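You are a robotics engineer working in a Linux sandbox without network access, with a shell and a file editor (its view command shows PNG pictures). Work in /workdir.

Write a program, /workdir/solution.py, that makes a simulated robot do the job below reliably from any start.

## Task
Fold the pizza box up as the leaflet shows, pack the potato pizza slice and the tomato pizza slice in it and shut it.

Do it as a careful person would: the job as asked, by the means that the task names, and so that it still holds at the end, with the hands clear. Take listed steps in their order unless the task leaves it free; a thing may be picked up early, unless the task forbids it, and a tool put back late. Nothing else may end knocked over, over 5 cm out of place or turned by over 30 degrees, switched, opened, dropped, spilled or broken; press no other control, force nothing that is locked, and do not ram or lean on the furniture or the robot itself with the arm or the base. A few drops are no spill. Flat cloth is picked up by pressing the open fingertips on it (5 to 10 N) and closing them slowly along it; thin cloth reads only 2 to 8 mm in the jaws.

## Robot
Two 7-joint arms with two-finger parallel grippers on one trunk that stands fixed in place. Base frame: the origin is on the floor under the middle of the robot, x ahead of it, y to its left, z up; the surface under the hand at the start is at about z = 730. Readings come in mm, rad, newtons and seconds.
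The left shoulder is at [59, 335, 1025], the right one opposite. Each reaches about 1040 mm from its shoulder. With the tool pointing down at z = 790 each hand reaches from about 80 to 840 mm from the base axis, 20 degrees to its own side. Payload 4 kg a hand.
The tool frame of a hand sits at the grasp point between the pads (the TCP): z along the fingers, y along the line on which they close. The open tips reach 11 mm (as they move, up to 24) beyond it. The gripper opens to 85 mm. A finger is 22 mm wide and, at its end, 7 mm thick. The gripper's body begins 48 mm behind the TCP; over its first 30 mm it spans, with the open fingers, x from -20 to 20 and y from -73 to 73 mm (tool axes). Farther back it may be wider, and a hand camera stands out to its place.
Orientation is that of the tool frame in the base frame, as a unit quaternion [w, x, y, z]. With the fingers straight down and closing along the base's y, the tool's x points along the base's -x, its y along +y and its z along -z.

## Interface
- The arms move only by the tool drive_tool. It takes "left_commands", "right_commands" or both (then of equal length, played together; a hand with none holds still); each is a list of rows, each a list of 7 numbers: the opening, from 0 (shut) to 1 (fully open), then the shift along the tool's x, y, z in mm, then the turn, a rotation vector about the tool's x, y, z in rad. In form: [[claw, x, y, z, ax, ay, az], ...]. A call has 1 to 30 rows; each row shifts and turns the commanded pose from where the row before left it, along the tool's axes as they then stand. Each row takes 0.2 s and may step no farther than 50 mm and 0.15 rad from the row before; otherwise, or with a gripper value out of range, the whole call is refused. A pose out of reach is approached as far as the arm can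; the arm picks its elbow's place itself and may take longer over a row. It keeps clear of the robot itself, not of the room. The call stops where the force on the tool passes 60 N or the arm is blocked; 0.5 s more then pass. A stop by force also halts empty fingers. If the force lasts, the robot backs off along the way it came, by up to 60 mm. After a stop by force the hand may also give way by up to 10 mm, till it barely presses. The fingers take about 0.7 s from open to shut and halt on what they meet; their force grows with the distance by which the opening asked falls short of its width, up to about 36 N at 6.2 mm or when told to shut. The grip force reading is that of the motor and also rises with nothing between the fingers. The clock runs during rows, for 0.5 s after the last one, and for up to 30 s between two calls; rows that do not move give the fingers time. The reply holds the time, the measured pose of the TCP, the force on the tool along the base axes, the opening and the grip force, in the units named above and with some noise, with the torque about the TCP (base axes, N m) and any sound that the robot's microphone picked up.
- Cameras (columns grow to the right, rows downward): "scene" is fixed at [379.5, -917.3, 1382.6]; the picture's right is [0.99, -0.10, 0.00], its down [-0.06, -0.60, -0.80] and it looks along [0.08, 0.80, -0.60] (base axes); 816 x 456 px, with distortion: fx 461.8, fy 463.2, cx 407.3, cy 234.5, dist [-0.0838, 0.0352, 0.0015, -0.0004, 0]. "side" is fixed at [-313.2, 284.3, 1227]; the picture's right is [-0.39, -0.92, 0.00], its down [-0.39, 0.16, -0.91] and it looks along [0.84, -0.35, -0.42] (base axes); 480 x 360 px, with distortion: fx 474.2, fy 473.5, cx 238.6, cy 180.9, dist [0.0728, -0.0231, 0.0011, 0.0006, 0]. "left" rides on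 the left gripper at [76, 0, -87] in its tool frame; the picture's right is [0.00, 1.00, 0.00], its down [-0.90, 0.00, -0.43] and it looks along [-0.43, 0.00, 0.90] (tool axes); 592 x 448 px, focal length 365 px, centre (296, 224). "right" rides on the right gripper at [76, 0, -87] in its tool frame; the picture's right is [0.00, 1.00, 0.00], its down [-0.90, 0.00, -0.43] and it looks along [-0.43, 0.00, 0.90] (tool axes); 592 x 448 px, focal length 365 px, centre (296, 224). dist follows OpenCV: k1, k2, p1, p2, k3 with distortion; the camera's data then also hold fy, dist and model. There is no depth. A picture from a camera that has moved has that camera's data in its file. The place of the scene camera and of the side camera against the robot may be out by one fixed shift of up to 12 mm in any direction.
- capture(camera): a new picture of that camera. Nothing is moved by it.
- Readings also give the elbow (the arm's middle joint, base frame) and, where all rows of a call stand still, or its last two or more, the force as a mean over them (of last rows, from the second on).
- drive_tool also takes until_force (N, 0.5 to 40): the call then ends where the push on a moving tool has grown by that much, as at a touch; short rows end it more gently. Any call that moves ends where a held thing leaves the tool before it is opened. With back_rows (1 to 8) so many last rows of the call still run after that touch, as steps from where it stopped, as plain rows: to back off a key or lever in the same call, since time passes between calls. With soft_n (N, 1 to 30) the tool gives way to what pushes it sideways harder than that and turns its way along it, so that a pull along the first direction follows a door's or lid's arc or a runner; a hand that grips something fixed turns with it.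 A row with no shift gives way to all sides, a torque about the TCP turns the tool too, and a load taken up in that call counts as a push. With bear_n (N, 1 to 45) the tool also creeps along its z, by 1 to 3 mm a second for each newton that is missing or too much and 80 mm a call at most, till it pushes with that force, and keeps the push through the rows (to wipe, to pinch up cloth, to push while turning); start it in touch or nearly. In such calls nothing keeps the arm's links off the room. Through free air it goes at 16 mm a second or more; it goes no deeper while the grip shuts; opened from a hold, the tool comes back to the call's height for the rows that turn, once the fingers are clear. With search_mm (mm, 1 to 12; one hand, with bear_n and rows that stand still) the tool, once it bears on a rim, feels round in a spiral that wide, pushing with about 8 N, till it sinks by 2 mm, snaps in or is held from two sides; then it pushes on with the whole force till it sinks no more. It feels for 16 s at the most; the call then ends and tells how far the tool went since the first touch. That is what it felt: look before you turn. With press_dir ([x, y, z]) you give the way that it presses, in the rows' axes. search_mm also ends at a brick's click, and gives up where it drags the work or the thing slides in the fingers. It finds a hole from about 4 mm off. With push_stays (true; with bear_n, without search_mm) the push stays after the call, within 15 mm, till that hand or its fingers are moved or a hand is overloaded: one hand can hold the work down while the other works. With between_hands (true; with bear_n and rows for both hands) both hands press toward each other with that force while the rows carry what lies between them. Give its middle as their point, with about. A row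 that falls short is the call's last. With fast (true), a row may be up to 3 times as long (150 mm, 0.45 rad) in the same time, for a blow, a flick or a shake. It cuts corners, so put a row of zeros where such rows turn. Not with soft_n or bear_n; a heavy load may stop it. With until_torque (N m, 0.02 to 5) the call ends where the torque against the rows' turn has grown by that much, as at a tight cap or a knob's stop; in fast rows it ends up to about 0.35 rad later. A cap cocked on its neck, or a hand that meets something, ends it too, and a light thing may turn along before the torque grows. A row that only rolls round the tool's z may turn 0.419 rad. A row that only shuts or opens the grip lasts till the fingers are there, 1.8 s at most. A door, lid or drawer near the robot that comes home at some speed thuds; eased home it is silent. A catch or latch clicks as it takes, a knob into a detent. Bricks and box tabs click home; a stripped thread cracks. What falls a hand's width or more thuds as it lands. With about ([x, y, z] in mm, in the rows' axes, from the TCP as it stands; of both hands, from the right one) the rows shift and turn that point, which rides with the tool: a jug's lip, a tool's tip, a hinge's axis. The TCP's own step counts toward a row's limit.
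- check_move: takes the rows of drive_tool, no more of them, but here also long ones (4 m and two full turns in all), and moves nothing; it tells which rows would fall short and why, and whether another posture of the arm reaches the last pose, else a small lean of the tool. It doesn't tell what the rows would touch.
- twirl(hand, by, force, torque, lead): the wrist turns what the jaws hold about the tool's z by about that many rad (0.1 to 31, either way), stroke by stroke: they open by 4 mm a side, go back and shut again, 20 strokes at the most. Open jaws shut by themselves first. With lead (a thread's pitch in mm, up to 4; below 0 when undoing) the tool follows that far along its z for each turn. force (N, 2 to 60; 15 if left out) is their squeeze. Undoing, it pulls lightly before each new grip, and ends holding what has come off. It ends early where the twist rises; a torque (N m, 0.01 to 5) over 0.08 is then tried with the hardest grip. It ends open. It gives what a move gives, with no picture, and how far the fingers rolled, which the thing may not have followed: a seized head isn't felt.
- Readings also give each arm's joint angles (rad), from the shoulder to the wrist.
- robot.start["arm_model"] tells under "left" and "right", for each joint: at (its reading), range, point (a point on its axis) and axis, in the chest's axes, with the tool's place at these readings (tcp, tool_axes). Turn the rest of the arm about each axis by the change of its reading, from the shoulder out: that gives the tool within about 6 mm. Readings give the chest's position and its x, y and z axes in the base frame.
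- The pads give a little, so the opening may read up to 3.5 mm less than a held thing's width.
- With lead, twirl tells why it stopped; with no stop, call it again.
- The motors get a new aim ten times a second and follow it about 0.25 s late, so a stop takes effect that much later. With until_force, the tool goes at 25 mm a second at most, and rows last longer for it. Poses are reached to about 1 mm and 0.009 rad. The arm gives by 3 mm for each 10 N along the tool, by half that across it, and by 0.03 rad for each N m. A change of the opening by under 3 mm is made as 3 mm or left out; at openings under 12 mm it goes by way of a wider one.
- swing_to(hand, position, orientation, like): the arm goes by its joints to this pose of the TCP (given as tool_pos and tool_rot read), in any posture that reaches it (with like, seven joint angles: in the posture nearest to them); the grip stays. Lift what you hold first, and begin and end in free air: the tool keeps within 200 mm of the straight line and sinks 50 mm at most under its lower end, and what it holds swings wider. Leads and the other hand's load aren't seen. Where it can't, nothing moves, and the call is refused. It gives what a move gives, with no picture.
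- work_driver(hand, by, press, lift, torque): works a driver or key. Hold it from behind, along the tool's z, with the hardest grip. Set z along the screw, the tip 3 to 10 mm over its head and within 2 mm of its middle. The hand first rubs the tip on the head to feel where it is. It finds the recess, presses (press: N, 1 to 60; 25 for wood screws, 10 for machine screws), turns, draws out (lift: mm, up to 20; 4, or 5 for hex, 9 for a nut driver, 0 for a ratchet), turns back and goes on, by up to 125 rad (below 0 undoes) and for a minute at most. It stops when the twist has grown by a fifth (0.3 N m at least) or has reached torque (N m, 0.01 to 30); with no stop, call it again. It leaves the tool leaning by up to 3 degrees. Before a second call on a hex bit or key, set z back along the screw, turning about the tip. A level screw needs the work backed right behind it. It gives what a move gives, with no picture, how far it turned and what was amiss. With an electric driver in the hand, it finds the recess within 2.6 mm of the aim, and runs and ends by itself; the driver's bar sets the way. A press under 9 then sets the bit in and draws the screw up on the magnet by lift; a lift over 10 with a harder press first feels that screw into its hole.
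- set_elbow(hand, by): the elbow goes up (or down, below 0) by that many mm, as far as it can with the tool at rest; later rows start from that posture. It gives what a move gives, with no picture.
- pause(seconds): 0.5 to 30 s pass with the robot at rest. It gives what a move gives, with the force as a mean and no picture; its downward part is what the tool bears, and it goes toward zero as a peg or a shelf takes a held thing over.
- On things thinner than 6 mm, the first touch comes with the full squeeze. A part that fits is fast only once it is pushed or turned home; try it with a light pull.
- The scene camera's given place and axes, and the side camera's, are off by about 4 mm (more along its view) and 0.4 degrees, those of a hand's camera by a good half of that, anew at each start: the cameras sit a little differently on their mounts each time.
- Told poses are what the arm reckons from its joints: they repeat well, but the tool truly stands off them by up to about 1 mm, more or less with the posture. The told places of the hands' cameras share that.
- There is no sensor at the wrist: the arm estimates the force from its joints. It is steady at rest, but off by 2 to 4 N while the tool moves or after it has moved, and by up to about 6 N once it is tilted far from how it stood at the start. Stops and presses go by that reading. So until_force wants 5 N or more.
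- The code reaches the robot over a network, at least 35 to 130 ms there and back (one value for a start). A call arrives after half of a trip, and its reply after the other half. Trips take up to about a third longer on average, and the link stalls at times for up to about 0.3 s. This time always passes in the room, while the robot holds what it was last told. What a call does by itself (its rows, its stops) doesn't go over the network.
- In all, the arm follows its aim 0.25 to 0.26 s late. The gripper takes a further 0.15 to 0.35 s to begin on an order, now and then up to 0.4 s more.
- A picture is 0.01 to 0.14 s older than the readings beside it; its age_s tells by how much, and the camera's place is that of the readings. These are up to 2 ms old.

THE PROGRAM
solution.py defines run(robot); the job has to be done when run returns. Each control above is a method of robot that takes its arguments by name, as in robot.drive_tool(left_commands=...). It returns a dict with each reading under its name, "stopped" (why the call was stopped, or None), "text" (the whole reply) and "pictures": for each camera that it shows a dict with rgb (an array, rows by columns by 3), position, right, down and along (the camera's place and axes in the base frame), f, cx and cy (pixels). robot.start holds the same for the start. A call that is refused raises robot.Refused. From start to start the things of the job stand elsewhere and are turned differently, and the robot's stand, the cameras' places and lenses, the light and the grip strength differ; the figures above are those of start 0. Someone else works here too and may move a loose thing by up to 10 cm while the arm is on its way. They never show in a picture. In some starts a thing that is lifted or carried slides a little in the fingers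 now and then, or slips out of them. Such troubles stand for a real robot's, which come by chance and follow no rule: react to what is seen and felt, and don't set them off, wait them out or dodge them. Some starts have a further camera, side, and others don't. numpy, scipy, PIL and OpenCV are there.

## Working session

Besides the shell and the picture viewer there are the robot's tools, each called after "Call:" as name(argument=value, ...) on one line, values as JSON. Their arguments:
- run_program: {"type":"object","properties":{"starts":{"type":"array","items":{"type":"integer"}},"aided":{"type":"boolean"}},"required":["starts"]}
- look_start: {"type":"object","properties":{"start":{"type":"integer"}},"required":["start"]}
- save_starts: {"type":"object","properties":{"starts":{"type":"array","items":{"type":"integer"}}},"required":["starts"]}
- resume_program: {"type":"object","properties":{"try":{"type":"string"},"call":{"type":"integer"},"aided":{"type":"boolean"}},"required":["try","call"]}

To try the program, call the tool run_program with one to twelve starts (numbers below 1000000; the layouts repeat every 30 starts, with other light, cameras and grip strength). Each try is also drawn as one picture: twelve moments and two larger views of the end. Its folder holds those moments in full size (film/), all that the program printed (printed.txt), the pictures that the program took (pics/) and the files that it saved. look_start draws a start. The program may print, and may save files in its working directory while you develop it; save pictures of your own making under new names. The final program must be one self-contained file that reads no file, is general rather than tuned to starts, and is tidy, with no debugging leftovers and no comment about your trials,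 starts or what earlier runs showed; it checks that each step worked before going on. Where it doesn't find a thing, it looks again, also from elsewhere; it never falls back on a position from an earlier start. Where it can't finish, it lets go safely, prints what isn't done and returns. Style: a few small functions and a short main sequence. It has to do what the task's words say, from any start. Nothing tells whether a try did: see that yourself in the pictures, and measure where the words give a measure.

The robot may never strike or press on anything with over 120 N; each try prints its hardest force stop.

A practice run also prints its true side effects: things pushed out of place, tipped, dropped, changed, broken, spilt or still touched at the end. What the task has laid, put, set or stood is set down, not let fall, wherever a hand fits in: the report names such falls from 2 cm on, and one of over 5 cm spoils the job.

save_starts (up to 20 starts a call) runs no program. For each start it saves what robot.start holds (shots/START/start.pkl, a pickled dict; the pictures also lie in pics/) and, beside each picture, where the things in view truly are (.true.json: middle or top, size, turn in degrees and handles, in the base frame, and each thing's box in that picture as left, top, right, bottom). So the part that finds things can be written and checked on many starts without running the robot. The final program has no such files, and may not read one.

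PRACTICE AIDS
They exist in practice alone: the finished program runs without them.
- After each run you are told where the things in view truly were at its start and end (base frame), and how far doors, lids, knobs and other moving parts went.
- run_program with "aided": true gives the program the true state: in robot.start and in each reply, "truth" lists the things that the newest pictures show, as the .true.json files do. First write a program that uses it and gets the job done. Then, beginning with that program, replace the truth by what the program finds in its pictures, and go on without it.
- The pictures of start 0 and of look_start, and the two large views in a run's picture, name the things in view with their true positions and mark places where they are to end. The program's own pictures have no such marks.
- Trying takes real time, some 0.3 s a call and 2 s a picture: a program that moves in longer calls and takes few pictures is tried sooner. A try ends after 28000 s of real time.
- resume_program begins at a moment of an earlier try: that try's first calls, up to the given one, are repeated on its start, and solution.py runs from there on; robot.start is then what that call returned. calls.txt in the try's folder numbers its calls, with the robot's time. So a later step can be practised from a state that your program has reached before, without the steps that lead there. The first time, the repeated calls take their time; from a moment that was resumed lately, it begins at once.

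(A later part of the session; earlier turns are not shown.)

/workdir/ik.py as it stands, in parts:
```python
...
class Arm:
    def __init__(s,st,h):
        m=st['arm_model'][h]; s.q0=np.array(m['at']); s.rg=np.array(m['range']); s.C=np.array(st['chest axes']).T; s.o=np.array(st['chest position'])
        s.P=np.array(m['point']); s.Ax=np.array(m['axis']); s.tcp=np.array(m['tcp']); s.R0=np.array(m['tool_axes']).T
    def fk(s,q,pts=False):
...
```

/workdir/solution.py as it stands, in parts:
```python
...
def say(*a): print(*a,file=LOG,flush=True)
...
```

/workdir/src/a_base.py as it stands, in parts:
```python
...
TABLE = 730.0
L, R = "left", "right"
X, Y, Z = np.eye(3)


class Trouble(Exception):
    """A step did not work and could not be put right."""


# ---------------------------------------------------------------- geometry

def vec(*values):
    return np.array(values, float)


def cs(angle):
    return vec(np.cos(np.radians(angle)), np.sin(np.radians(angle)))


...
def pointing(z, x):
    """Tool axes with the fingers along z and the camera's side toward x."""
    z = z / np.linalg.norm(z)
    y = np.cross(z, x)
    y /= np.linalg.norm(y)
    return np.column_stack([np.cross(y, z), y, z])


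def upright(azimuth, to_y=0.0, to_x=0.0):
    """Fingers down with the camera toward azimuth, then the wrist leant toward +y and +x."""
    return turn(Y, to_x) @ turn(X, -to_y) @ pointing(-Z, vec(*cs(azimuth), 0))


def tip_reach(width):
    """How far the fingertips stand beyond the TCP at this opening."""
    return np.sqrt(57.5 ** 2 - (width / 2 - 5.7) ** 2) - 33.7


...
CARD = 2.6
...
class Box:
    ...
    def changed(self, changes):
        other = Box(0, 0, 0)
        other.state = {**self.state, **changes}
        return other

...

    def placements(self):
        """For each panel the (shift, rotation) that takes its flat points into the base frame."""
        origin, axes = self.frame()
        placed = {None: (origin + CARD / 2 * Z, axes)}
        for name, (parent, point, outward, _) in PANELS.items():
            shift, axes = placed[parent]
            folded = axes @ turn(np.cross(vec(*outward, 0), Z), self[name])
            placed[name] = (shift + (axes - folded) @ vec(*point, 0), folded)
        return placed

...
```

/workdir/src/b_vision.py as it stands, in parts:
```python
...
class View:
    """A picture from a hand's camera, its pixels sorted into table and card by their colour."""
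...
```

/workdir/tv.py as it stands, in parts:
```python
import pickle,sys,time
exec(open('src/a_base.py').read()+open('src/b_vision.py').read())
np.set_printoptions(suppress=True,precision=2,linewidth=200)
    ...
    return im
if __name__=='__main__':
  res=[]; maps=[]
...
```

View /workdir/v/m.png

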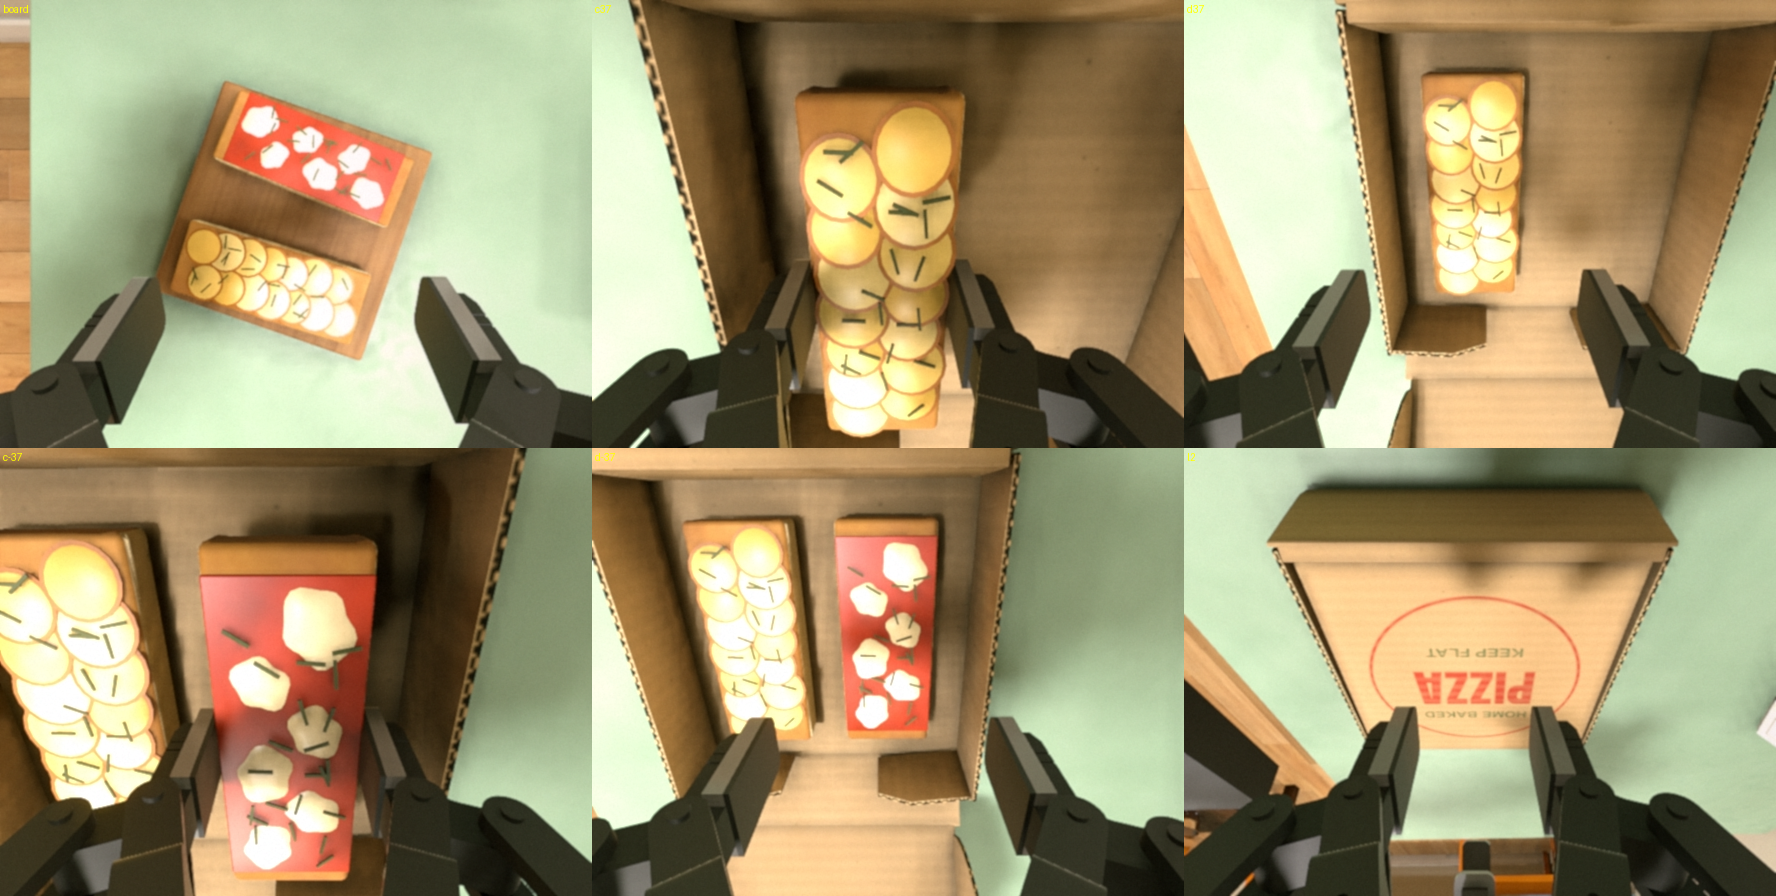

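```bash
cd /workdir && python3 - <<'E'
s=open('src/a_base.py').read()
s=s.replace('''L, R = "left", "right"
''','''L, R = "left", "right"
END = {L: -1, R: 1}  # the end of the box, as a sign of its y, at which each hand works
OTHER = {L: R, R: L}
''')
s=s.replace('''class Trouble(Exception):
    """A step did not work and could not be put right."""
''','''class Trouble(Exception):
    """A step did not work and could not be put right."""


class Blocked(Trouble):
    """A move was stopped on its way."""
''')
s=s.replace('''def tip_reach(width):''','''def leant(hand, angle=0.0):
    """Fingers down, with camera and wrist toward the hand's own end of the box."""
    return upright(90 * END[hand], END[hand] * angle)


def tip_reach(width):''')
s=s.replace('''    def placements(self):''','''    def at(self, tip, axes, width=0.0, offset=(0, 0, 0)):
        """The waypoint that puts the fingertips, shifted by offset (tool axes), at a box point."""
        origin, frame = self.frame()
        axes = frame @ axes
        return origin + frame @ vec(*tip) - axes @ (vec(*offset) + tip_reach(width) * Z), axes, width

    def placements(self):''')
open('src/a_base.py','w').write(s)
E
cat > src/c_motion.py <<'E'


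# ---------------------------------------------------------------- motion

GIVE = 0.5  # mm that an arm yields for each newton


def rows_between(start, end, step):
    """The rows of a straight move between two waypoints (TCP, tool axes, opening)."""
    (position, axes, _), (target, target_axes, width) = start, end
    spin = Rotation.from_matrix(axes.T @ target_axes).as_rotvec()
    count = int(max(np.linalg.norm(target - position) / step, np.linalg.norm(spin) / 0.14)) + 1
    shift, spin = (target - position) / count @ axes, spin / count
    return [[float(value) for value in
             (width / 85, *Rotation.from_rotvec(-i * spin).apply(shift), *spin)]
            for i in range(count)]


class Hands:
    """Both arms, with the waypoints that they were last sent to and their cameras' mounts."""

    def __init__(self, robot):
        self.robot, self.reading = robot, dict(robot.start)
        self.mount = {hand: np.zeros(6) for hand in END}
        self.aim = {hand: (*self.pose(hand), min(85.0, self.width(hand))) for hand in END}
        self.heard = ""

    def pose(self, hand):
        w, x, y, z = self.reading[hand + "_tool_rot"]
        return vec(*self.reading[hand + "_tool_pos"]), Rotation.from_quat([x, y, z, w]).as_matrix()

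    def width(self, hand):
        return self.reading[hand + "_grip_width"]

    def lag(self, hand):
        """How far the hand is held back from where it was sent."""
        return self.pose(hand)[0] - self.aim[hand][0]

    def note(self, reply):
        self.reading.update(reply)
        self.heard += "".join(re.findall("heard.*", reply["text"]))

    def sync(self, hand, loaded=False):
        """Take the hand's aim from its measured pose."""
        position, axes = self.pose(hand)
        force = vec(*self.reading[hand + "_contact_force"])
        if loaded and np.linalg.norm(force) > 7:
            position = position - GIVE * force
        self.aim[hand] = (position, axes, self.aim[hand][2])

    def play(self, rows):
        """Play both hands' rows together; the number of the row at which they ended early, or 0."""
        count = max(map(len, rows.values()))
        rows = {hand: own + [own[-1][:1] + [0.0] * 6] * (count - len(own))
                for hand, own in rows.items()}
        for first in range(0, count, 30):
            self.note(self.robot.drive_tool(
                **{hand + "_commands": own[first:first + 30] for hand, own in rows.items()}))
            if self.reading["stopped"] or "out of reach" in self.reading["text"]:
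                row = re.search(r"row (\d+)", self.reading["text"])
                return first + (int(row.group(1)) if row else 1)
        return 0

    def move(self, paths, step=40.0):
        """Lead the hands through their waypoints; one that is out of reach is left out."""
        for _ in range(8):
            rows, ends = {hand: [] for hand in paths}, {hand: [] for hand in paths}
            for hand, path in paths.items():
                for waypoint in path:
                    rows[hand] += rows_between(self.aim[hand], waypoint, step)
                    ends[hand].append(len(rows[hand]))
                    self.aim[hand] = waypoint
            row = self.play(rows)
            if not row:
                return
            held = {hand: [self.aim[hand]] for hand in END}
            for hand in END:
                self.sync(hand, loaded=True)
            reason, text = self.reading["stopped"], self.reading["text"]
            if reason and "left the tool" not in reason:
                raise Blocked(reason)
            for hand, path in paths.items():
                held[hand] = [point for point, end in zip(path, ends[hand]) if end >= row] or path[-1:]
                if hand + " hand out of reach" in text:
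                    held[hand] = held[hand][1:] or [self.aim[hand]]
            paths = held
        raise Blocked("the hands do not get through")

    def travel(self, paths, step=40.0):
        """A move that ends in free air."""
        self.move(paths, step)
        for hand in paths:
            self.sync(hand)

    def look(self, hand):
        picture = self.robot.capture(camera=hand)["pictures"][hand]
        return View(picture, self.mount[hand], self.width(hand))
E
cat > src/d_steps.py <<'E'


# ---------------------------------------------------------------- folding

def anchor(hands, box, hand, y, lean=30, depth=8):
    """Hold the floor down with one hand's shut fingers, leant away from the other hand."""
    axes = leant(hand, lean)
    hands.travel({hand: [box.at((0, y, 90), axes), box.at((0, y, 12), axes)]})
    hands.move({hand: [box.at((0, y + 2 * END[hand], -depth), axes)]}, 5)


def edge_finger(box, hinge, outward, axes):
    """Waypoints for the face of a shut finger, by its distance out from a hinge and its height."""
    return lambda out, up: box.at(vec(*hinge, 0) + out * outward + up * Z, axes, 0,
                                  -6.5 * outward @ axes)


def pry(hands, hand, finger, length, preload, angles):
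    """Press a finger on a flat panel's edge and lift the edge by friction.

    Returns the finger's waypoints, set right by where it felt the edge.
    """
    hands.move({hand: [finger(length + 8, -2)] * 3 + [finger(length - preload, -1.5)]}, 4.5)
    outward = finger(1, 0)[0] - finger(0, 0)[0]
    shift = np.clip(hands.lag(hand) @ outward - preload, -3, 3)

    def felt(out, up):
        return finger(out + shift, up)

    hands.move({hand: [felt(*((length - preload) * cs(angle) + (0, 1))) for angle in angles]}, 12)
    return felt


def lift_wall(hands, hand, finger, length):
    """Give a short flat panel a first bend, so that its edge stays off the table."""
    finger = pry(hands, hand, finger, length, 8.3, (2, 5, 10, 15, 20, 26, 32, 38, 44, 50))
    hands.travel({hand: [finger(length - 4, 28), finger(length + 14, 22)]}, 15)
    return finger


def push_over(hands, hand, finger, length, top):
    """Push a bent panel over with a finger; it springs back to a good half of top."""
    def arc(angles, radius, drop):
        return [finger(*(radius * cs(angle) - (0, drop))) for angle in angles]

    hands.move({hand: [finger(length + 12, 1), finger(length + 1, 1)]
                + arc((16, 24, 32, 42, 55), length - 5, 5)
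                + arc((70, 85, 100, 115, 130, 142) + (top,) * 4, length - 10, 2)}, 15)
    hands.travel({hand: arc((130, 100, 75), length - 6, 0)
                  + [finger(30, 45), finger(30, 100)]}, 25)


def raise_side(hands, box, sx):
    finger = edge_finger(box, (sx * 86.5, 25), sx * X, leant(R))
    hands.travel({R: [finger(60, 110), finger(60, 4)]})
    anchor(hands, box, L, -25, 35, 10)
    if box["side", sx] < 9:
        finger = lift_wall(hands, R, finger, 50)
    push_over(hands, R, finger, 50, 148)


def fold_ears(hands, box, hand, sides):
    """Sweep ears round with a finger, then squeeze each against its side to set the crease."""
    sy = END[hand]
    anchor(hands, box, OTHER[hand], -30 * sy)
    for sx in sides:
        def at(out, along, width=0, up=23):
            return box.at((sx * (86.5 + out), sy * (88.3 + along), up), leant(hand), width)

        hands.travel({hand: [at(38, 38, 0, 80), at(38, 38)]})
        hands.move({hand: [at(10, 40), at(-8, 38), at(-22, 30), at(-20, 24, 25), at(-10, 18, 50),
                           at(-7, 12, 60), at(-7, -28, 60), at(-7, -28, 60)]
                    + [at(-7, -28, 16)] * 10}, 12)
        hands.travel({hand: [at(-7, -28, 60)] * 4 + [at(-7, -5, 60, 35), at(-7, 10, 60, 80)]}, 20)


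def crease_inner_wall(hands, box):
    """Bend the inner wall up, which gives the fingers a hold on the front wall."""
    def on_top(up, along=0):
        return box.at((0, -146 + along, up), leant(R, 42), 0, (11, 0, 0))

    finger = edge_finger(box, (0, -148), -Y, upright(180))
    hands.travel({L: [box.at((0, -210, 130), upright(225)), finger(57, 80), finger(57, 4)]})
    if box["inner"] < 9:
        hands.travel({R: [on_top(110, 40), on_top(90), on_top(8)]})
        hands.move({R: [on_top(-12)]}, 4.5)
        finger = lift_wall(hands, L, finger, 47.8)
        hands.travel({R: [on_top(20, 10), on_top(90, 40)]})
    anchor(hands, box, R, 35)
    push_over(hands, L, finger, 47.8, 153)


def front_finger(box, point, width, lean):
    """The left hand's outer fingertip at a point given outward and up from the front crease."""
    return box.at((0, -91.5 - point[0], point[1]), upright(180, -lean), width, (0, -width / 2, 0))


def behind_front(angle, radius=43):
    return vec(0, CARD / 2) + radius * cs(angle) + CARD / 2 * cs(angle - 90)


def raise_front_wall(hands, box):
    """Wedge a finger under the front wall and bring the wall upright between the open jaws."""
    def at(point, width, lean):
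        return front_finger(box, point, width, lean)

    hands.travel({L: [box.at((0, -170, 150), upright(225)), at((95, 90), 60, 20),
                      at((95, 35), 60, 35)]})
    anchor(hands, box, R, 35)
    if box["front"] < 15:
        hands.travel({L: [at((80, 20), 60, 40), at((66, 6), 60, 40)]}, 25)
        hands.move({L: [at(54 * cs(6), 60, 40)]}, 5)
        hands.move({L: [at(54 * cs(angle), 61, 40) for angle in (12, 18, 25, 32, 40, 50, 60, 68)]
                    + [at(56 * cs(angle), 65, 40) for angle in (50, 35)]}, 15)
    hands.move({L: [at((68, 25), 70, 40), at((56, 12), 70, 40)]
                + [at(behind_front(angle), width, lean) for angle, width, lean in (
                    (20, 70, 42), (32, 70, 46), (45, 68, 50), (55, 66, 52), (68, 65, 53),
                    (82, 65, 53), (84, 42, 53), (84, 42, 53), (84, 42, 53), (84, 42, 53))]}, 15)


def roll_inner_wall(hands, box):
    """Roll the inner wall down over the ears, while the right hand holds the sides upright."""
    def jaws(front, outer_radius, inner, inner_radius):
        outer = behind_front(front + 4, outer_radius)
        gap = outer - (behind_front(inner, inner_radius) + 56.5 * cs(front))
        return front_finger(box, outer, np.hypot(*gap), np.degrees(np.arctan2(-gap[1], gap[0])))

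    def on_ears(width, up):
        return box.at((0, 96, up), leant(R), width)

    hands.move({L: [jaws(80, 43, 160, 37)]}, 15)
    hands.move({R: [box.at((0, 36, 11), leant(R, 30))]}, 4)
    hands.travel({R: [box.at((0, 45, 70), leant(R, 20))] + [on_ears(85, 80)] * 3 + [on_ears(85, 68)]})
    hands.move({R: [on_ears(*stage) for stage in (
        (85, 60), (82, 56), (76, 52), (70, 48), (66, 44), (66, 38), (66, 32))]})
    hands.move({L: [jaws(80, 43, angle, 37) for angle in (170, 170, 180, 180, 192, 192)]
                + [jaws(82, 40, 202, 36)] * 2 + [jaws(82, 37, 214, 35)] * 2
                + [front_finger(box, point, width, 0) for point, width in (
                    ((5, 32), 26), ((4, 28), 20), ((2, 24), 12), ((2, 24), 12))]}, 15)


def seat_tabs(hands, box):
    """Squeeze the double wall together and press on its top until the tabs click home."""
    def astride(inward, up, width, lean=15):
        return box.at((0, -91.5 + inward, up), upright(180, 0, -lean), width)

    def on_top(up, along=-87):
        return box.at((50, along, up), upright(90, 10, 30))

    hands.move({L: [astride(6, 30, 20, 0)] * 3 + [astride(8, 22, 20, 5), astride(8, 14, 20)]}, 5)
    hands.move({L: [astride(4, 14, 0)] * 7 + [astride(4, 14, 18)] * 4 + [astride(4, 9, 18)] * 2
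                + [astride(3.5, 9, 0)] * 7})
    hands.travel({R: [box.at((0, 96, 80), leant(R), 66), on_top(90, 20), on_top(85), on_top(68)]}, 25)
    hands.move({L: [astride(3.5, 9, 9)] * 5})
    hands.heard = ""
    for up in (54, 48, 44, 40, 36):
        hands.move({R: [on_top(up)]}, 2)
        if hands.heard.count("click") >= 2:
            break
    hands.move({L: [astride(3.5, 9, 40)] * 5})
    hands.travel({R: [on_top(90), box.at((20, 30, 130), leant(R, 10))]}, 20)
    hands.travel({L: [astride(3.5, 90, 40, 0)]})
    return hands.heard.count("click") >= 2


def on_lid(back, lid, along, off=0.0):
    """A point along the lid from its crease and off its inner face, as (y, z) of the box."""
    return (vec(91.5, CARD / 2) + 50.5 * cs(back) + along * cs(back + lid)
            + off * cs(back + lid + 90))


def raise_back_wall(hands, box):
    """Pry the lid up, take it by its flap and swing the back wall up against the ears."""
    def under(point, width):
        return box.at((0, 142 + point[0], point[1]), upright(180, 50), width, (0, width / 2, 0))

    def swung(angle, width=0, radius=238):
        return box.at((0, *(vec(91.5, CARD / 2) + radius * cs(angle))),
                      upright(180, np.clip(84 - angle, -16, 45)), width, (0, width / 2, 0))

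    finger = edge_finger(box, (0, 142), Y, upright(180))
    hands.travel({R: [box.at((0, 320, 200), upright(135)), finger(225, 100)]})
    anchor(hands, box, L, 25, 33, 10)
    if box["back"] + box["lid"] < 7:
        hands.travel({R: [finger(225, 4)]})
        finger = pry(hands, R, finger, 215, 4.5, (0, 0.5, 1, 2, 4, *range(7, 46, 3)))
        hands.travel({R: [finger(*(213 * cs(35))), finger(*(222 * cs(25))), finger(240, 90)]}, 25)
    hands.travel({R: [under((250, 60), 85), under((225, 10), 85)]}, 25)
    hands.move({R: [under((195, 10), 85)] + [under(193 * cs(angle), 85) for angle in (10, 18, 26, 32)]
                + [under(193 * cs(32), width) for width in (70, 56, 42, 28, 14) + (0,) * 6]}, 25)
    if hands.width(R) > 1:
        hands.move({R: [swung(angle) for angle in (30, *range(40, 101, 10), 106) + (110,) * 12]}, 20)
        hands.move({R: [swung(100), swung(98, 40), swung(95, 80)]
                    + [swung(angle, 80) for angle in (95, 85, 75, 65, 55)]}, 30)
    hands.travel({R: [swung(55, 80, 310)]}, 30)


def fold_wing(hands, box, sx):
    """Pinch a wing from the lid's free end and twist it far over."""
    along, normal = (vec(0, *cs(box["back"] + box["lid"] + angle)) for angle in (0, 90))
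    crease = vec(sx * 82, *on_lid(box["back"], box["lid"], 134))

    def at(angle, width, away=0):
        radial = cs(angle) @ [sx * X, normal]
        wrist = cs(22) @ [along, radial]
        return box.at(crease + 31 * radial + away * wrist, pointing(-wrist, radial), width)

    hands.travel({R: [box.at((0, 300, 330), upright(90 - 45 * sx), 80), at(45, 80, 140),
                      at(0, 80, 85)]})
    anchor(hands, box, L, 0, 33, 4)
    hands.move({R: [at(0, 80)] + [at(0, 0)] * 7}, 25)
    if hands.width(R) > 1:
        hands.move({R: [at(angle, 0) for angle in np.linspace(0, 146, 21)] + [at(146, 0)] * 15})
        hands.move({R: [at(angle, 0) for angle in np.linspace(146, 88, 9)] + [at(88, 30)] * 4})
        hands.travel({R: [at(88, 30, 110)]})
    else:
        hands.travel({R: [at(0, 80)] * 4 + [at(0, 80, 85), at(45, 80, 140)]})


def fold_flap(hands, box):
    """Pinch the flap and twist it over, the lid giving way so that the wrist stays in reach."""
    def at(angle, width, radius=14, give=0.0):
        back, lid = box["back"] - 18 * give, box["lid"] - 6 * give
        point = on_lid(back, lid, 173) + radius * cs(back + lid + angle)
        return box.at((0, *point), upright(180, 90 - back - lid - angle), width)

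    hands.travel({R: [box.at((0, 300, 330), upright(135), 70), at(0, 70, 110)]})
    anchor(hands, box, L, 0, 33, 4)
    hands.move({R: [at(0, 70)] + [at(0, 0)] * 7}, 25)
    hands.move({R: [at(110 * part, 0, give=part) for part in np.linspace(0, 1, 13)]
                + [at(110, 0, give=1)] * 10})
    hands.move({R: [at(angle, 0, give=0.3) for angle in (95, 80, 60)] + [at(60, 40, give=0.3)] * 4})
    hands.travel({R: [at(60, 40, 100, 0.3)]})


def shut_lid(hands, box):
    """The right hand brings the lid down and backs the box; the left tucks the flap in."""
    def pusher(point, lean, width=0):
        return box.at((0, *point), upright(180, lean), width, (0, -max(width / 2, 6.5), 0))

    def straddle(lid):
        point = on_lid(90, lid, 60, -CARD / 2)
        gap = vec(93.5, 29) - point
        return pusher(point, np.degrees(np.arctan2(-gap[1], gap[0])), np.hypot(*gap))

    def rake(*point):
        return box.at((0, *point), leant(L, 25), 40, (-11, 0, 0))

    def on_flap(lid, flap, radius):
        heading = 90 + lid + flap
        return rake(*(on_lid(90, lid, 173) + radius * cs(heading) + CARD / 2 * cs(heading - 90)))

    start = box["back"], box["lid"], 160
    hands.travel({L: [rake(-105, 110), rake(-105, 42)],
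                  R: [box.at((0, 330, 300), upright(135)), pusher((330, 220), 35),
                      pusher(on_lid(*start, -30), 35)]})
    hands.move({L: [rake(-93.5, 42)], R: [pusher(on_lid(*start, -8), 35)]}, 15)
    stages = (45, 20, 160), (60, 24, 150), (75, 28, 130), (85, 35, 100), (88, 48, 75), (90, 60, 60)
    hands.move({R: [pusher(on_lid(*stage, -CARD / 2), 35) for stage in stages]}, 10)
    point = on_lid(*stages[-1], -CARD / 2)
    hands.move({R: [pusher(point, 25, width) for width in (0, 20, 40, 60, 80)]
                + [pusher(point, 35, 80), pusher(point, 44, 80), straddle(60)]})
    hands.move({R: [straddle(66)]}, 5)
    hands.travel({L: [rake(-125, 45), rake(-125, 105)]})
    hands.move({L: [on_flap(66, flap, 30) for flap in (55, 70, 85, 100)]}, 6)
    for lid, radius in (70, 30), (74, 29), (77, 27), (79, 24):
        hands.move({L: [on_flap(lid, 100, radius)], R: [straddle(lid)]}, 15)
    hands.travel({L: [rake(-100, 66), rake(-100, 115)]}, 10)
    hands.move({R: [straddle(84)]}, 3)
    hands.travel({L: [rake(-55, 115), rake(-55, 80)]})
    hands.move({L: [rake(-55, 55)]}, 3)
    hands.travel({R: [pusher((32, 75), 25, 80), pusher((50, 150), 25, 80)]}, 15)
    hands.travel({L: [rake(-55, 66), rake(-55, 130)]}, 12)
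E
```

```text
(no output)
```

```bash
cd /workdir && cat > dry.py <<'E'
import pickle,sys,time
exec(''.join(open(f'src/{f}.py').read() for f in ('a_base','b_vision','c_motion','d_steps')))
np.set_printoptions(suppress=True,precision=2,linewidth=200)
def rod(a,t):
    K=np.array([[0,-a[2],a[1]],[a[2],0,-a[0]],[-a[1],a[0],0]]); return np.eye(3)+np.sin(t)*K+(1-np.cos(t))*K@K
class Arm:
    def __init__(s,st,h):
        m=st['arm_model'][h]; s.q0=np.array(m['at']); s.rg=np.array(m['range']); s.C=np.array(st['chest axes']).T; s.o=np.array(st['chest position'])
        s.P=np.array(m['point']); s.Ax=np.array(m['axis']); s.Ax/=np.linalg.norm(s.Ax,axis=1,keepdims=True); s.tcp=np.array(m['tcp']); s.R0=np.array(m['tool_axes']).T
    def fk(s,q):
        Rr=s.C.copy(); t=s.o.copy(); J=[]; W=[]
        for p,a,d in zip(s.P,s.Ax,q-s.q0):
            J.append(Rr@p+t); W.append(Rr@a); r=rod(a,d); t=t+Rr@(p-r@p); Rr=Rr@r
        return Rr@s.tcp+t,Rr@s.R0,np.array(J),np.array(W)
    def ik(s,p,Rt,q,n=12):
        q=q.copy(); lo,hi=s.rg[:,0]+.03,s.rg[:,1]-.03
        for i in range(n):
            a,B,J,W=s.fk(q); E=Rt@B.T; e=np.r_[(p-a)/300,0.5*np.array([E[2,1]-E[1,2],E[0,2]-E[2,0],E[1,0]-E[0,1]])]
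            if i and np.linalg.norm(e)<1e-3: break
            M=np.vstack([np.cross(W,a-J).T/300,W.T]); w=np.ones(7)
            g=0.15*(np.maximum(0,lo+.4-q)-np.maximum(0,q-hi+.4))*(i<3)
            for _ in range(2):
                Mw=M*w; Pi=Mw.T@np.linalg.inv(Mw@Mw.T+1e-4*np.eye(6)); dq=Pi@(e-Mw@g)+g*w
                bad=(q+dq<lo)|(q+dq>hi)
                if not bad.any(): break
                w[bad]=0
            q=np.clip(q+dq*min(1,0.25/np.abs(dq).max()),lo,hi)
        a,B,J,W=s.fk(q); return q,np.linalg.norm(p-a)+200*Rotation.from_matrix(Rt.T@B).magnitude(),J
POST={L:[0,0.4,-0.6,1.45,0.2,1.37,2.5],R:[-0.4,0.55,-1.0,1.45,0.45,1.4,2.5]}
class Fake:
    def __init__(s,st):
        s.arm={h:Arm(st,h) for h in END}; s.q={h:vec(*POST[h]) for h in END}; s.aim={h:(*s.arm[h].fk(s.q[h])[:2],0) for h in END}; s.heard=''; s.reset(); s.rows=0; s.n=0
    def reset(s): s.err={h:0 for h in END}; s.marg={h:np.full(7,9.) for h in END}; s.where={h:0 for h in END}; s.n=0
    def width(s,h): return 3
    def lag(s,h): return np.zeros(3)
    def move(s,paths,step=40):
        s.n+=1; cnt=0
        for h,path in paths.items():
            c=0
            for w in path:
                p,A,_=s.aim[h]; sp=Rotation.from_matrix(A.T@w[1]).as_rotvec(); n=int(max(np.linalg.norm(w[0]-p)/80,np.linalg.norm(sp)/.35))+1; c+=len(rows_between(s.aim[h],w,step))
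                if np.linalg.norm(w[0]-p)+np.linalg.norm(sp)>1e-6:
                  for i in range(1,n+1):
                    s.q[h],e,J=s.arm[h].ik(p+(w[0]-p)*i/n,A@Rotation.from_rotvec(sp*i/n).as_matrix(),s.q[h])
                    if e>s.err[h]: s.err[h]=e; s.where[h]=s.n
                    s.marg[h]=np.minimum(s.marg[h],np.minimum(s.q[h]-s.arm[h].rg[:,0],s.arm[h].rg[:,1]-s.q[h]))
                s.aim[h]=w
            cnt=max(cnt,c)
        s.rows+=cnt+3
    travel=move
def job(st,x,y,yaw,verbose=True):
    H=Fake(st); b=Box(x,y,yaw); out=[]
    def view(up=False): H.move({L:[b.at((0,-110,200),leant(L))],R:[b.at((0,200,380) if up else (0,110,200),leant(R))]})
    def rep(n):
        for h in END:
            if H.err[h]>2: out.append(f"{n}:{h[0].upper()}#{H.where[h]} e{H.err[h]:.0f} j{H.marg[h].argmin()+1}")
        if verbose: print(n,*[f"{h} e{H.err[h]:.0f} m{H.marg[h].min():.2f}@j{H.marg[h].argmin()+1} {H.q[h]}" for h in END],H.rows*.2)
        H.reset()
    H.move({h:[b.at((0,END[h]*170,220),upright(-END[h]*a)) for a in (0,90,180,270)] for h in END}); H.reset(); view(); rep('view')
    for sx in (1,-1): raise_side(H,b,sx); view(); rep(f'side{sx}')
    for h in (R,L): fold_ears(H,b,h,(1,-1)); view(); rep('ears'+h[0])
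    crease_inner_wall(H,b); view(); rep('crease'); raise_front_wall(H,b); roll_inner_wall(H,b); seat_tabs(H,b); view(); rep('front')
    raise_back_wall(H,b); view(1); rep('back'); b=b.changed({'back':38,'lid':15})
    for sx in (-1,1): fold_wing(H,b,sx); view(1); rep(f'wing{sx}')
    fold_flap(H,b); view(1); rep('flap')
    for xx in (37,-37): H.move({L:[b.at((xx,0,z),leant(L,10)) for z in (110,10,110)]})
    rep('pack'); shut_lid(H,b); rep('shut')
    return out
if __name__=='__main__':
    st=pickle.load(open('shots/8/start.pkl','rb'))
    t=time.time(); print(job(st,483,-134,177),time.time()-t)
E
python3 dry.py
```

```text
view left e0 m0.74@j6 [ 0.97  0.69  0.53  1.24 -0.34  1.3  -1.96] right e0 m0.82@j4 [ 0.22  0.37  0.03  1.71 -0.01  1.06 -1.81] 9.600000000000001
side1 left e0 m0.73@j6 [ 0.98  0.69  0.57  1.24 -0.36  1.31 -1.95] right e0 m0.26@j4 [ 0.17  0.37 -0.04  1.71  0.01  1.06 -1.84] 29.6
side-1 left e0 m0.73@j6 [ 0.99  0.7   0.59  1.24 -0.38  1.31 -1.94] right e0 m0.82@j4 [ 0.17  0.37 -0.04  1.71  0.02  1.06 -1.84] 49.6
earsr left e0 m0.72@j6 [ 1.01  0.7   0.62  1.24 -0.4   1.32 -1.93] right e0 m0.21@j4 [ 0.17  0.37 -0.04  1.71  0.02  1.06 -1.84] 75.4
earsl left e0 m0.68@j4 [ 1.    0.7   0.61  1.24 -0.39  1.32 -1.93] right e0 m0.56@j4 [ 0.32  0.37  0.16  1.72 -0.07  1.06 -1.76] 101.2
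crease left e0 m0.72@j6 [ 1.01  0.7   0.63  1.24 -0.4   1.32 -1.92] right e0 m0.55@j4 [ 0.46  0.38  0.35  1.72 -0.15  1.07 -1.68] 129.0
front left e0 m0.69@j6 [ 1.08  0.73  0.77  1.24 -0.5   1.35 -1.85] right e71 m0.08@j7 [-0.16  0.42 -0.5   1.7   0.22  1.08 -2.04] 182.20000000000002
back left e0 m0.69@j6 [ 1.07  0.73  0.76  1.24 -0.49  1.35 -1.86] right e0 m0.42@j6 [-0.51  0.31 -0.73  1.29  0.2   1.62 -1.81] 220.4
wing-1 left e0 m0.70@j6 [ 1.06  0.73  0.74  1.24 -0.48  1.35 -1.87] right e20 m0.03@j6 [-0.26  0.26 -0.35  1.3   0.09  1.6  -1.69] 249.60000000000002
wing1 left e0 m0.70@j6 [ 1.06  0.72  0.73  1.24 -0.47  1.34 -1.87] right e258 m0.03@j6 [ 0.8   0.38  1.25  1.33 -0.37  1.68 -1.23] 278.8
flap left e0 m0.70@j6 [ 1.05  0.72  0.72  1.24 -0.46  1.34 -1.88] right e0 m0.28@j6 [ 0.87  0.52  1.55  1.34 -0.54  1.76 -1.06] 300.6
pack left e0 m0.85@j6 [ 0.98  0.94  0.6   1.09 -0.67  1.19 -1.88] right e0 m9.00@j1 [ 0.87  0.52  1.55  1.34 -0.54  1.76 -1.06] 305.40000000000003
shut left e0 m0.77@j4 [ 0.8   0.69  0.42  1.6  -0.89  0.91 -1.43] right e0 m0.35@j6 [ 0.41  0.58  0.68  1.93 -0.94  1.07  0.76] 338.6
['front:R#15 e71 j7', 'wing-1:R#1 e20 j6', 'wing1:R#5 e258 j6'] 0.7351901531219482
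```

```bash
cd /workdir && sed -i 's/def ik(s,p,Rt,q,n=12)/def ik(s,p,Rt,q,n=40)/' dry.py && python3 - <<'E'
s=open('src/d_steps.py').read()
s=s.replace('''    hands.travel({R: [box.at((0, 300, 330), upright(90 - 45 * sx), 80), at(45, 80, 140),
                      at(0, 80, 85)]})''','''    hands.travel({R: [box.at((0, 280, 330), upright(azimuth), 80) for azimuth in (180, 270)]
                  + [at(45, 80, 130), at(0, 80, 80)]})''')
s=s.replace('''        hands.travel({R: [at(88, 30, 110)]})
    else:
        hands.travel({R: [at(0, 80)] * 4 + [at(0, 80, 85), at(45, 80, 140)]})
''','''        hands.travel({R: [at(88, 30, 110)]})
    else:
        hands.travel({R: [at(0, 80)] * 4 + [at(0, 80, 80), at(45, 80, 130)]})
    hands.travel({R: [box.at((0, 260, 340), upright(azimuth)) for azimuth in (270, 180)]})
''')
open('src/d_steps.py','w').write(s)
E
cat > t.py <<'E'
from dry import *
import dry
st=pickle.load(open('shots/8/start.pkl','rb'))
print(job(st,483,-134,177,False))
for yaw in (165,180,195):
  for x in (370,420,470):
    for y in (-320,-250,-180,-110,-40):
        print(yaw,x,y,job(st,x,y,yaw,False))
E
python3 t.py
```

```text
['front:R#15 e71 j7', 'wing-1:R#1 e12 j6']
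165 370 -320 ['side1:R#1 e87 j7', 'earsr:R#3 e69 j7', 'front:R#15 e169 j7']
165 370 -250 ['side1:R#1 e73 j7', 'earsr:R#3 e74 j7', 'front:R#15 e150 j7', 'wing1:R#5 e14 j7', 'flap:R#4 e237 j1', 'shut:R#13 e239 j4']
165 370 -180 ['side1:R#4 e37 j4', 'earsr:R#3 e66 j7', 'front:R#15 e118 j7', 'wing1:R#8 e196 j1']
165 370 -110 ['earsr:R#3 e55 j7', 'front:R#15 e30 j4', 'wing-1:R#5 e113 j4', 'wing1:R#1 e278 j6', 'shut:R#4 e3 j4']
165 370 -40 ['back:R#6 e34 j4', 'wing-1:R#5 e69 j4', 'wing1:R#4 e239 j5', 'shut:R#4 e12 j4']
165 420 -320 ['side1:R#1 e35 j7', 'earsr:R#3 e17 j7', 'earsl:L#6 e41 j6', 'front:L#13 e21 j6', 'front:R#15 e84 j4', 'back:R#8 e29 j6', 'wing-1:R#5 e303 j4', 'wing1:R#4 e369 j4', 'pack:L#2 e10 j4', 'shut:L#6 e197 j5']
165 420 -250 ['side1:R#1 e34 j4', 'earsr:R#3 e65 j7', 'front:R#15 e75 j4', 'wing-1:R#5 e255 j4', 'wing1:R#4 e287 j4']
165 420 -180 ['earsr:R#3 e21 j7', 'front:R#15 e59 j7', 'wing1:R#5 e129 j4']
165 420 -110 ['front:R#15 e42 j7', 'wing1:R#9 e717 j1', 'flap:R#1 e641 j1', 'shut:R#1 e406 j1']
165 420 -40 ['wing-1:R#5 e94 j4', 'wing1:R#4 e320 j6']
165 470 -320 ['view:L#1 e2 j4', 'side1:L#3 e91 j4', 'side-1:L#9 e5 j6', 'earsr:L#9 e4 j6', 'earsl:L#6 e67 j6', 'crease:L#12 e3 j4', 'front:L#13 e45 j6', 'front:R#15 e80 j7', 'back:L#13 e3 j4', 'back:R#8 e20 j6', 'wing-1:L#9 e4 j6', 'wing-1:R#5 e313 j4', 'wing1:L#9 e4 j6', 'wing1:R#1 e339 j4', 'flap:L#8 e4 j6', 'pack:L#2 e48 j6']
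165 470 -250 ['earsl:L#6 e26 j6', 'front:R#15 e74 j7']
165 470 -180 ['front:R#15 e63 j4', 'wing1:R#4 e44 j7']
165 470 -110 ['wing-1:R#5 e164 j4', 'wing1:R#4 e256 j6']
165 470 -40 ['wing-1:R#5 e168 j4', 'wing1:R#4 e248 j6']
180 370 -320 ['side1:R#1 e92 j7', 'earsr:R#3 e21 j4', 'front:R#15 e238 j7', 'wing-1:R#1 e73 j6']
180 370 -250 ['side1:R#1 e86 j7', 'earsr:R#3 e111 j7', 'front:R#15 e171 j7']
180 370 -180 ['side1:R#1 e41 j7', 'earsr:R#3 e69 j7', 'front:R#15 e155 j4', 'wing-1:R#5 e114 j1']
180 370 -110 ['earsr:R#3 e62 j7', 'front:R#15 e63 j7', 'wing-1:R#5 e209 j4', 'wing1:R#4 e278 j4']
180 370 -40 ['front:R#15 e48 j7', 'wing1:R#5 e225 j6', 'flap:R#6 e46 j6']
180 420 -320 ['side1:R#7 e35 j7', 'earsl:L#7 e3 j4', 'front:R#21 e111 j7', 'wing-1:R#1 e57 j6']
180 420 -250 ['side1:R#7 e34 j7', 'front:R#15 e86 j7', 'back:R#8 e40 j6', 'wing-1:R#5 e330 j4', 'wing1:R#1 e385 j4']
180 420 -180 ['side1:R#7 e16 j7', 'earsr:R#3 e15 j4', 'front:R#15 e80 j7', 'wing-1:R#5 e278 j4', 'wing1:R#1 e283 j4']
180 420 -110 ['front:R#15 e68 j7', 'wing1:R#5 e21 j4']
180 420 -40 ['wing1:R#4 e161 j6', 'flap:R#6 e53 j6']
180 470 -320 ['earsl:L#6 e33 j6', 'front:L#13 e30 j6', 'front:R#21 e101 j7', 'back:R#8 e79 j6', 'wing-1:R#1 e101 j6', 'pack:L#2 e21 j4']
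180 470 -250 ['front:R#21 e85 j7', 'back:R#8 e51 j6', 'wing-1:R#5 e344 j6']
180 470 -180 ['front:R#15 e78 j4', 'wing-1:R#1 e56 j6']
180 470 -110 ['front:R#15 e72 j4', 'wing-1:R#1 e11 j6']
180 470 -40 ['wing1:R#5 e130 j6', 'flap:R#6 e39 j1']
195 370 -320 ['side1:R#1 e121 j4', 'side-1:L#9 e216 j4', 'earsr:L#1 e129 j7', 'front:R#21 e139 j4', 'back:R#8 e58 j6', 'wing-1:R#4 e139 j6', 'wing1:R#1 e12 j6']
195 370 -250 ['side1:R#1 e134 j4', 'earsr:R#3 e21 j4', 'front:R#21 e120 j4', 'wing-1:R#1 e124 j6']
195 370 -180 ['side1:R#1 e82 j7', 'earsr:R#3 e22 j4', 'front:R#15 e85 j7', 'back:R#8 e54 j6', 'wing-1:R#5 e339 j4', 'wing1:R#1 e396 j4']
195 370 -110 ['side1:R#7 e17 j7', 'earsr:R#3 e16 j4', 'front:L#4 e77 j4', 'front:R#15 e82 j7', 'wing-1:R#5 e290 j4', 'wing1:R#1 e311 j4']
195 370 -40 ['front:L#4 e62 j4', 'front:R#15 e72 j7']
195 420 -320 ['side1:R#7 e19 j4', 'front:R#21 e135 j4', 'back:R#8 e45 j6', 'wing-1:R#1 e101 j6', 'wing1:R#1 e8 j6', 'flap:R#1 e96 j6', 'shut:R#1 e55 j6']
195 420 -250 ['side1:R#1 e29 j4', 'front:R#21 e119 j4', 'back:R#8 e61 j6', 'wing-1:R#4 e78 j6']
195 420 -180 ['side1:R#7 e17 j7', 'front:R#19 e100 j7', 'back:R#8 e81 j6', 'wing-1:R#5 e340 j4', 'wing1:R#1 e410 j4', 'shut:R#1 e34 j6']
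195 420 -110 ['front:R#15 e80 j7', 'back:R#8 e20 j6', 'wing-1:R#5 e406 j4', 'wing1:R#1 e344 j4']
195 420 -40 ['front:R#15 e74 j4', 'wing-1:R#1 e33 j6']
195 470 -320 ['earsl:L#7 e13 j6', 'front:R#21 e61 j4', 'back:R#7 e223 j6', 'wing-1:R#1 e383 j6', 'wing1:R#1 e18 j6', 'flap:R#1 e49 j6', 'pack:L#2 e7 j4', 'shut:R#1 e39 j6']
195 470 -250 ['front:R#21 e112 j4', 'back:R#8 e45 j6', 'wing-1:R#1 e119 j6', 'flap:R#1 e21 j6', 'shut:R#1 e23 j6']
195 470 -180 ['front:R#21 e92 j7', 'wing-1:R#1 e98 j6']
195 470 -110 ['wing-1:R#1 e80 j6']
195 470 -40 ['wing-1:R#1 e73 j6']/workdir/dry.py:27: RuntimeWarning: divide by zero encountered in scalar divide
  q=np.clip(q+dq*min(1,0.25/np.abs(dq).max()),lo,hi)
```

```bash
cd /workdir && cat > reach_main.py <<'E'

POST={L:[0,0.4,-0.6,1.45,0.2,1.37,2.5],R:[-0.4,0.55,-1.0,1.45,0.45,1.4,2.5]}
class Rec:
    def __init__(s): s.w={L:[],R:[]}; s.heard=''; s.n=0
    def width(s,h): return 3
    def lag(s,h): return np.zeros(3)
    def move(s,paths,step=40):
        s.n+=1
        for h,p in paths.items():
            for i,w in enumerate(p): s.w[h].append((w,f'{s.n}.{i}'))
    travel=move
def thin(ws):
    ws=list(ws)
    d=lambda a,b: np.linalg.norm(a[0][0]-b[0][0])+200*Rotation.from_matrix(a[0][1].T@b[0][1]).magnitude()
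    while len(ws)>2:
        c=[d(ws[i-1],ws[i])+d(ws[i],ws[i+1])-d(ws[i-1],ws[i+1]) for i in range(1,len(ws)-1)]
        i=int(np.argmin(c))
        if len(ws)<=28 and c[i]>3: break
        del ws[i+1]
    return ws
def run(robot):
    import pickle,time
    log=open('log.txt','w'); say=lambda *a: print(*a,file=log,flush=True)
    H=Hands(robot); t0=time.time()
    say(robot.start['left_joint angles'],robot.start['right_joint angles'])
    for h,y in ((L,190),(R,-250)):
        H.travel({h:[(H.aim[h][0]*[1,1,0]+[0,0,1080],H.aim[h][1],0)]})
        H.note(robot.swing_to(hand=h,position=[450,y,1080],orientation=[0,0,1,0],like=POST[h])); H.sync(h)
        say(h,H.reading['clock'],H.reading[h+'_joint angles'],H.reading[h+'_tool_pos'])
    b=Box(430,-150,180)
    H.travel({h:[b.at((0,END[h]*170,300),upright(-END[h]*a)) for a in (90,180,270)] for h in END})
    say(H.reading['left_joint angles'],H.reading['right_joint angles'])
    res={}
    k=robot.start['left_tool_pos'][0]
    yaws=YAWS[min(YAWS,key=lambda q:abs(q-k))]
    for yaw in yaws:
      for x in (360,420,480):
        for y in (-320,-250,-180,-110,-40):
            b=Box(x,y,yaw); u=b.changed({'back':38,'lid':15})
            H.travel({L:[b.at((0,-110,300),leant(L))],R:[b.at((0,150,300),leant(R))]})
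            def pk(r):
                for xx in (37,-37): r.move({L:[b.at((xx,0,z),leant(L,10)) for z in (110,10,110)]})
            steps={'s+':lambda r:raise_side(r,b,1),'s-':lambda r:raise_side(r,b,-1),'eR':lambda r:fold_ears(r,b,R,(1,-1)),'eL':lambda r:fold_ears(r,b,L,(1,-1)),
              'cr':lambda r:crease_inner_wall(r,b),'fr':lambda r:(raise_front_wall(r,b),roll_inner_wall(r,b),seat_tabs(r,b)),'bk':lambda r:raise_back_wall(r,b),
              'w-':lambda r:fold_wing(r,u,-1),'w+':lambda r:fold_wing(r,u,1),'fl':lambda r:fold_flap(r,u),'pk':pk,'sh':lambda r:shut_lid(r,u)}
            out=[]
            for n,f in steps.items():
                r=Rec(); f(r)
                for h in END:
                    if not r.w[h]: continue
                    ws=thin(r.w[h]); rows=[]; p,A,_=H.aim[h]
                    for (w,_) in ws:
                        rows.append([0.0,*map(float,(w[0]-p)@A),*map(float,Rotation.from_matrix(A.T@w[1]).as_rotvec())]); p,A=w[:2]
                    try: t=robot.check_move(**{h+'_commands':rows})['text']
                    except robot.Refused as e: t='REFUSED '+str(e)
                    res[yaw,x,y,n,h]=(t,[a for _,a in ws])
            say(yaw,x,y,round(time.time()-t0)); pickle.dump(res,open('res.pkl','wb'))
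E
python3 - <<'E'
import pickle
Y={}
for s,y in ((6,(165,)),(17,(180,)),(0,(195,)),(3,(150,))):
    d=pickle.load(open(f'/workdir/shots/{s}/start.pkl','rb')); print(s,d['left_tool_pos'],d['left_joint angles'],d['right_joint angles'],d['chest position']); Y[d['left_tool_pos'][0]]=y
open('/workdir/solution.py','w').write(''.join(open(f'/workdir/src/{f}.py').read() for f in ('a_base','b_vision','c_motion','d_steps'))+f'\nYAWS={Y}\n'+open('/workdir/reach_main.py').read())
E
```

```text
6 [474.8, 265.3, 1029.4] [2.421, -0.829, 1.452, 1.604, 0.824, 1.635, 2.187] [0.04, 0.578, -0.572, 1.401, 0.316, 1.255, 2.505] [0.1, 0.0, 1024.7]
17 [474.0, 265.1, 1033.7] [2.421, -0.822, 1.45, 1.593, 0.817, 1.644, 2.192] [0.237, 0.408, -0.464, 1.426, 0.183, 1.351, 2.435] [0.1, -0.1, 1024.7]
0 [508.5, 191.9, 1030.4] [-0.11, 0.478, -0.653, 1.388, 0.29, 1.372, 2.595] [-0.405, 0.564, -1.086, 1.456, 0.501, 1.417, 2.452] [0.1, -0.0, 1024.8]
3 [436.4, 145.1, 1047.0] [-0.068, 0.36, -0.742, 1.517, 0.246, 1.36, 2.449] [-0.417, 0.492, -0.906, 1.613, 0.403, 1.236, 2.574] [-0.0, 0.0, 1025.0]
```

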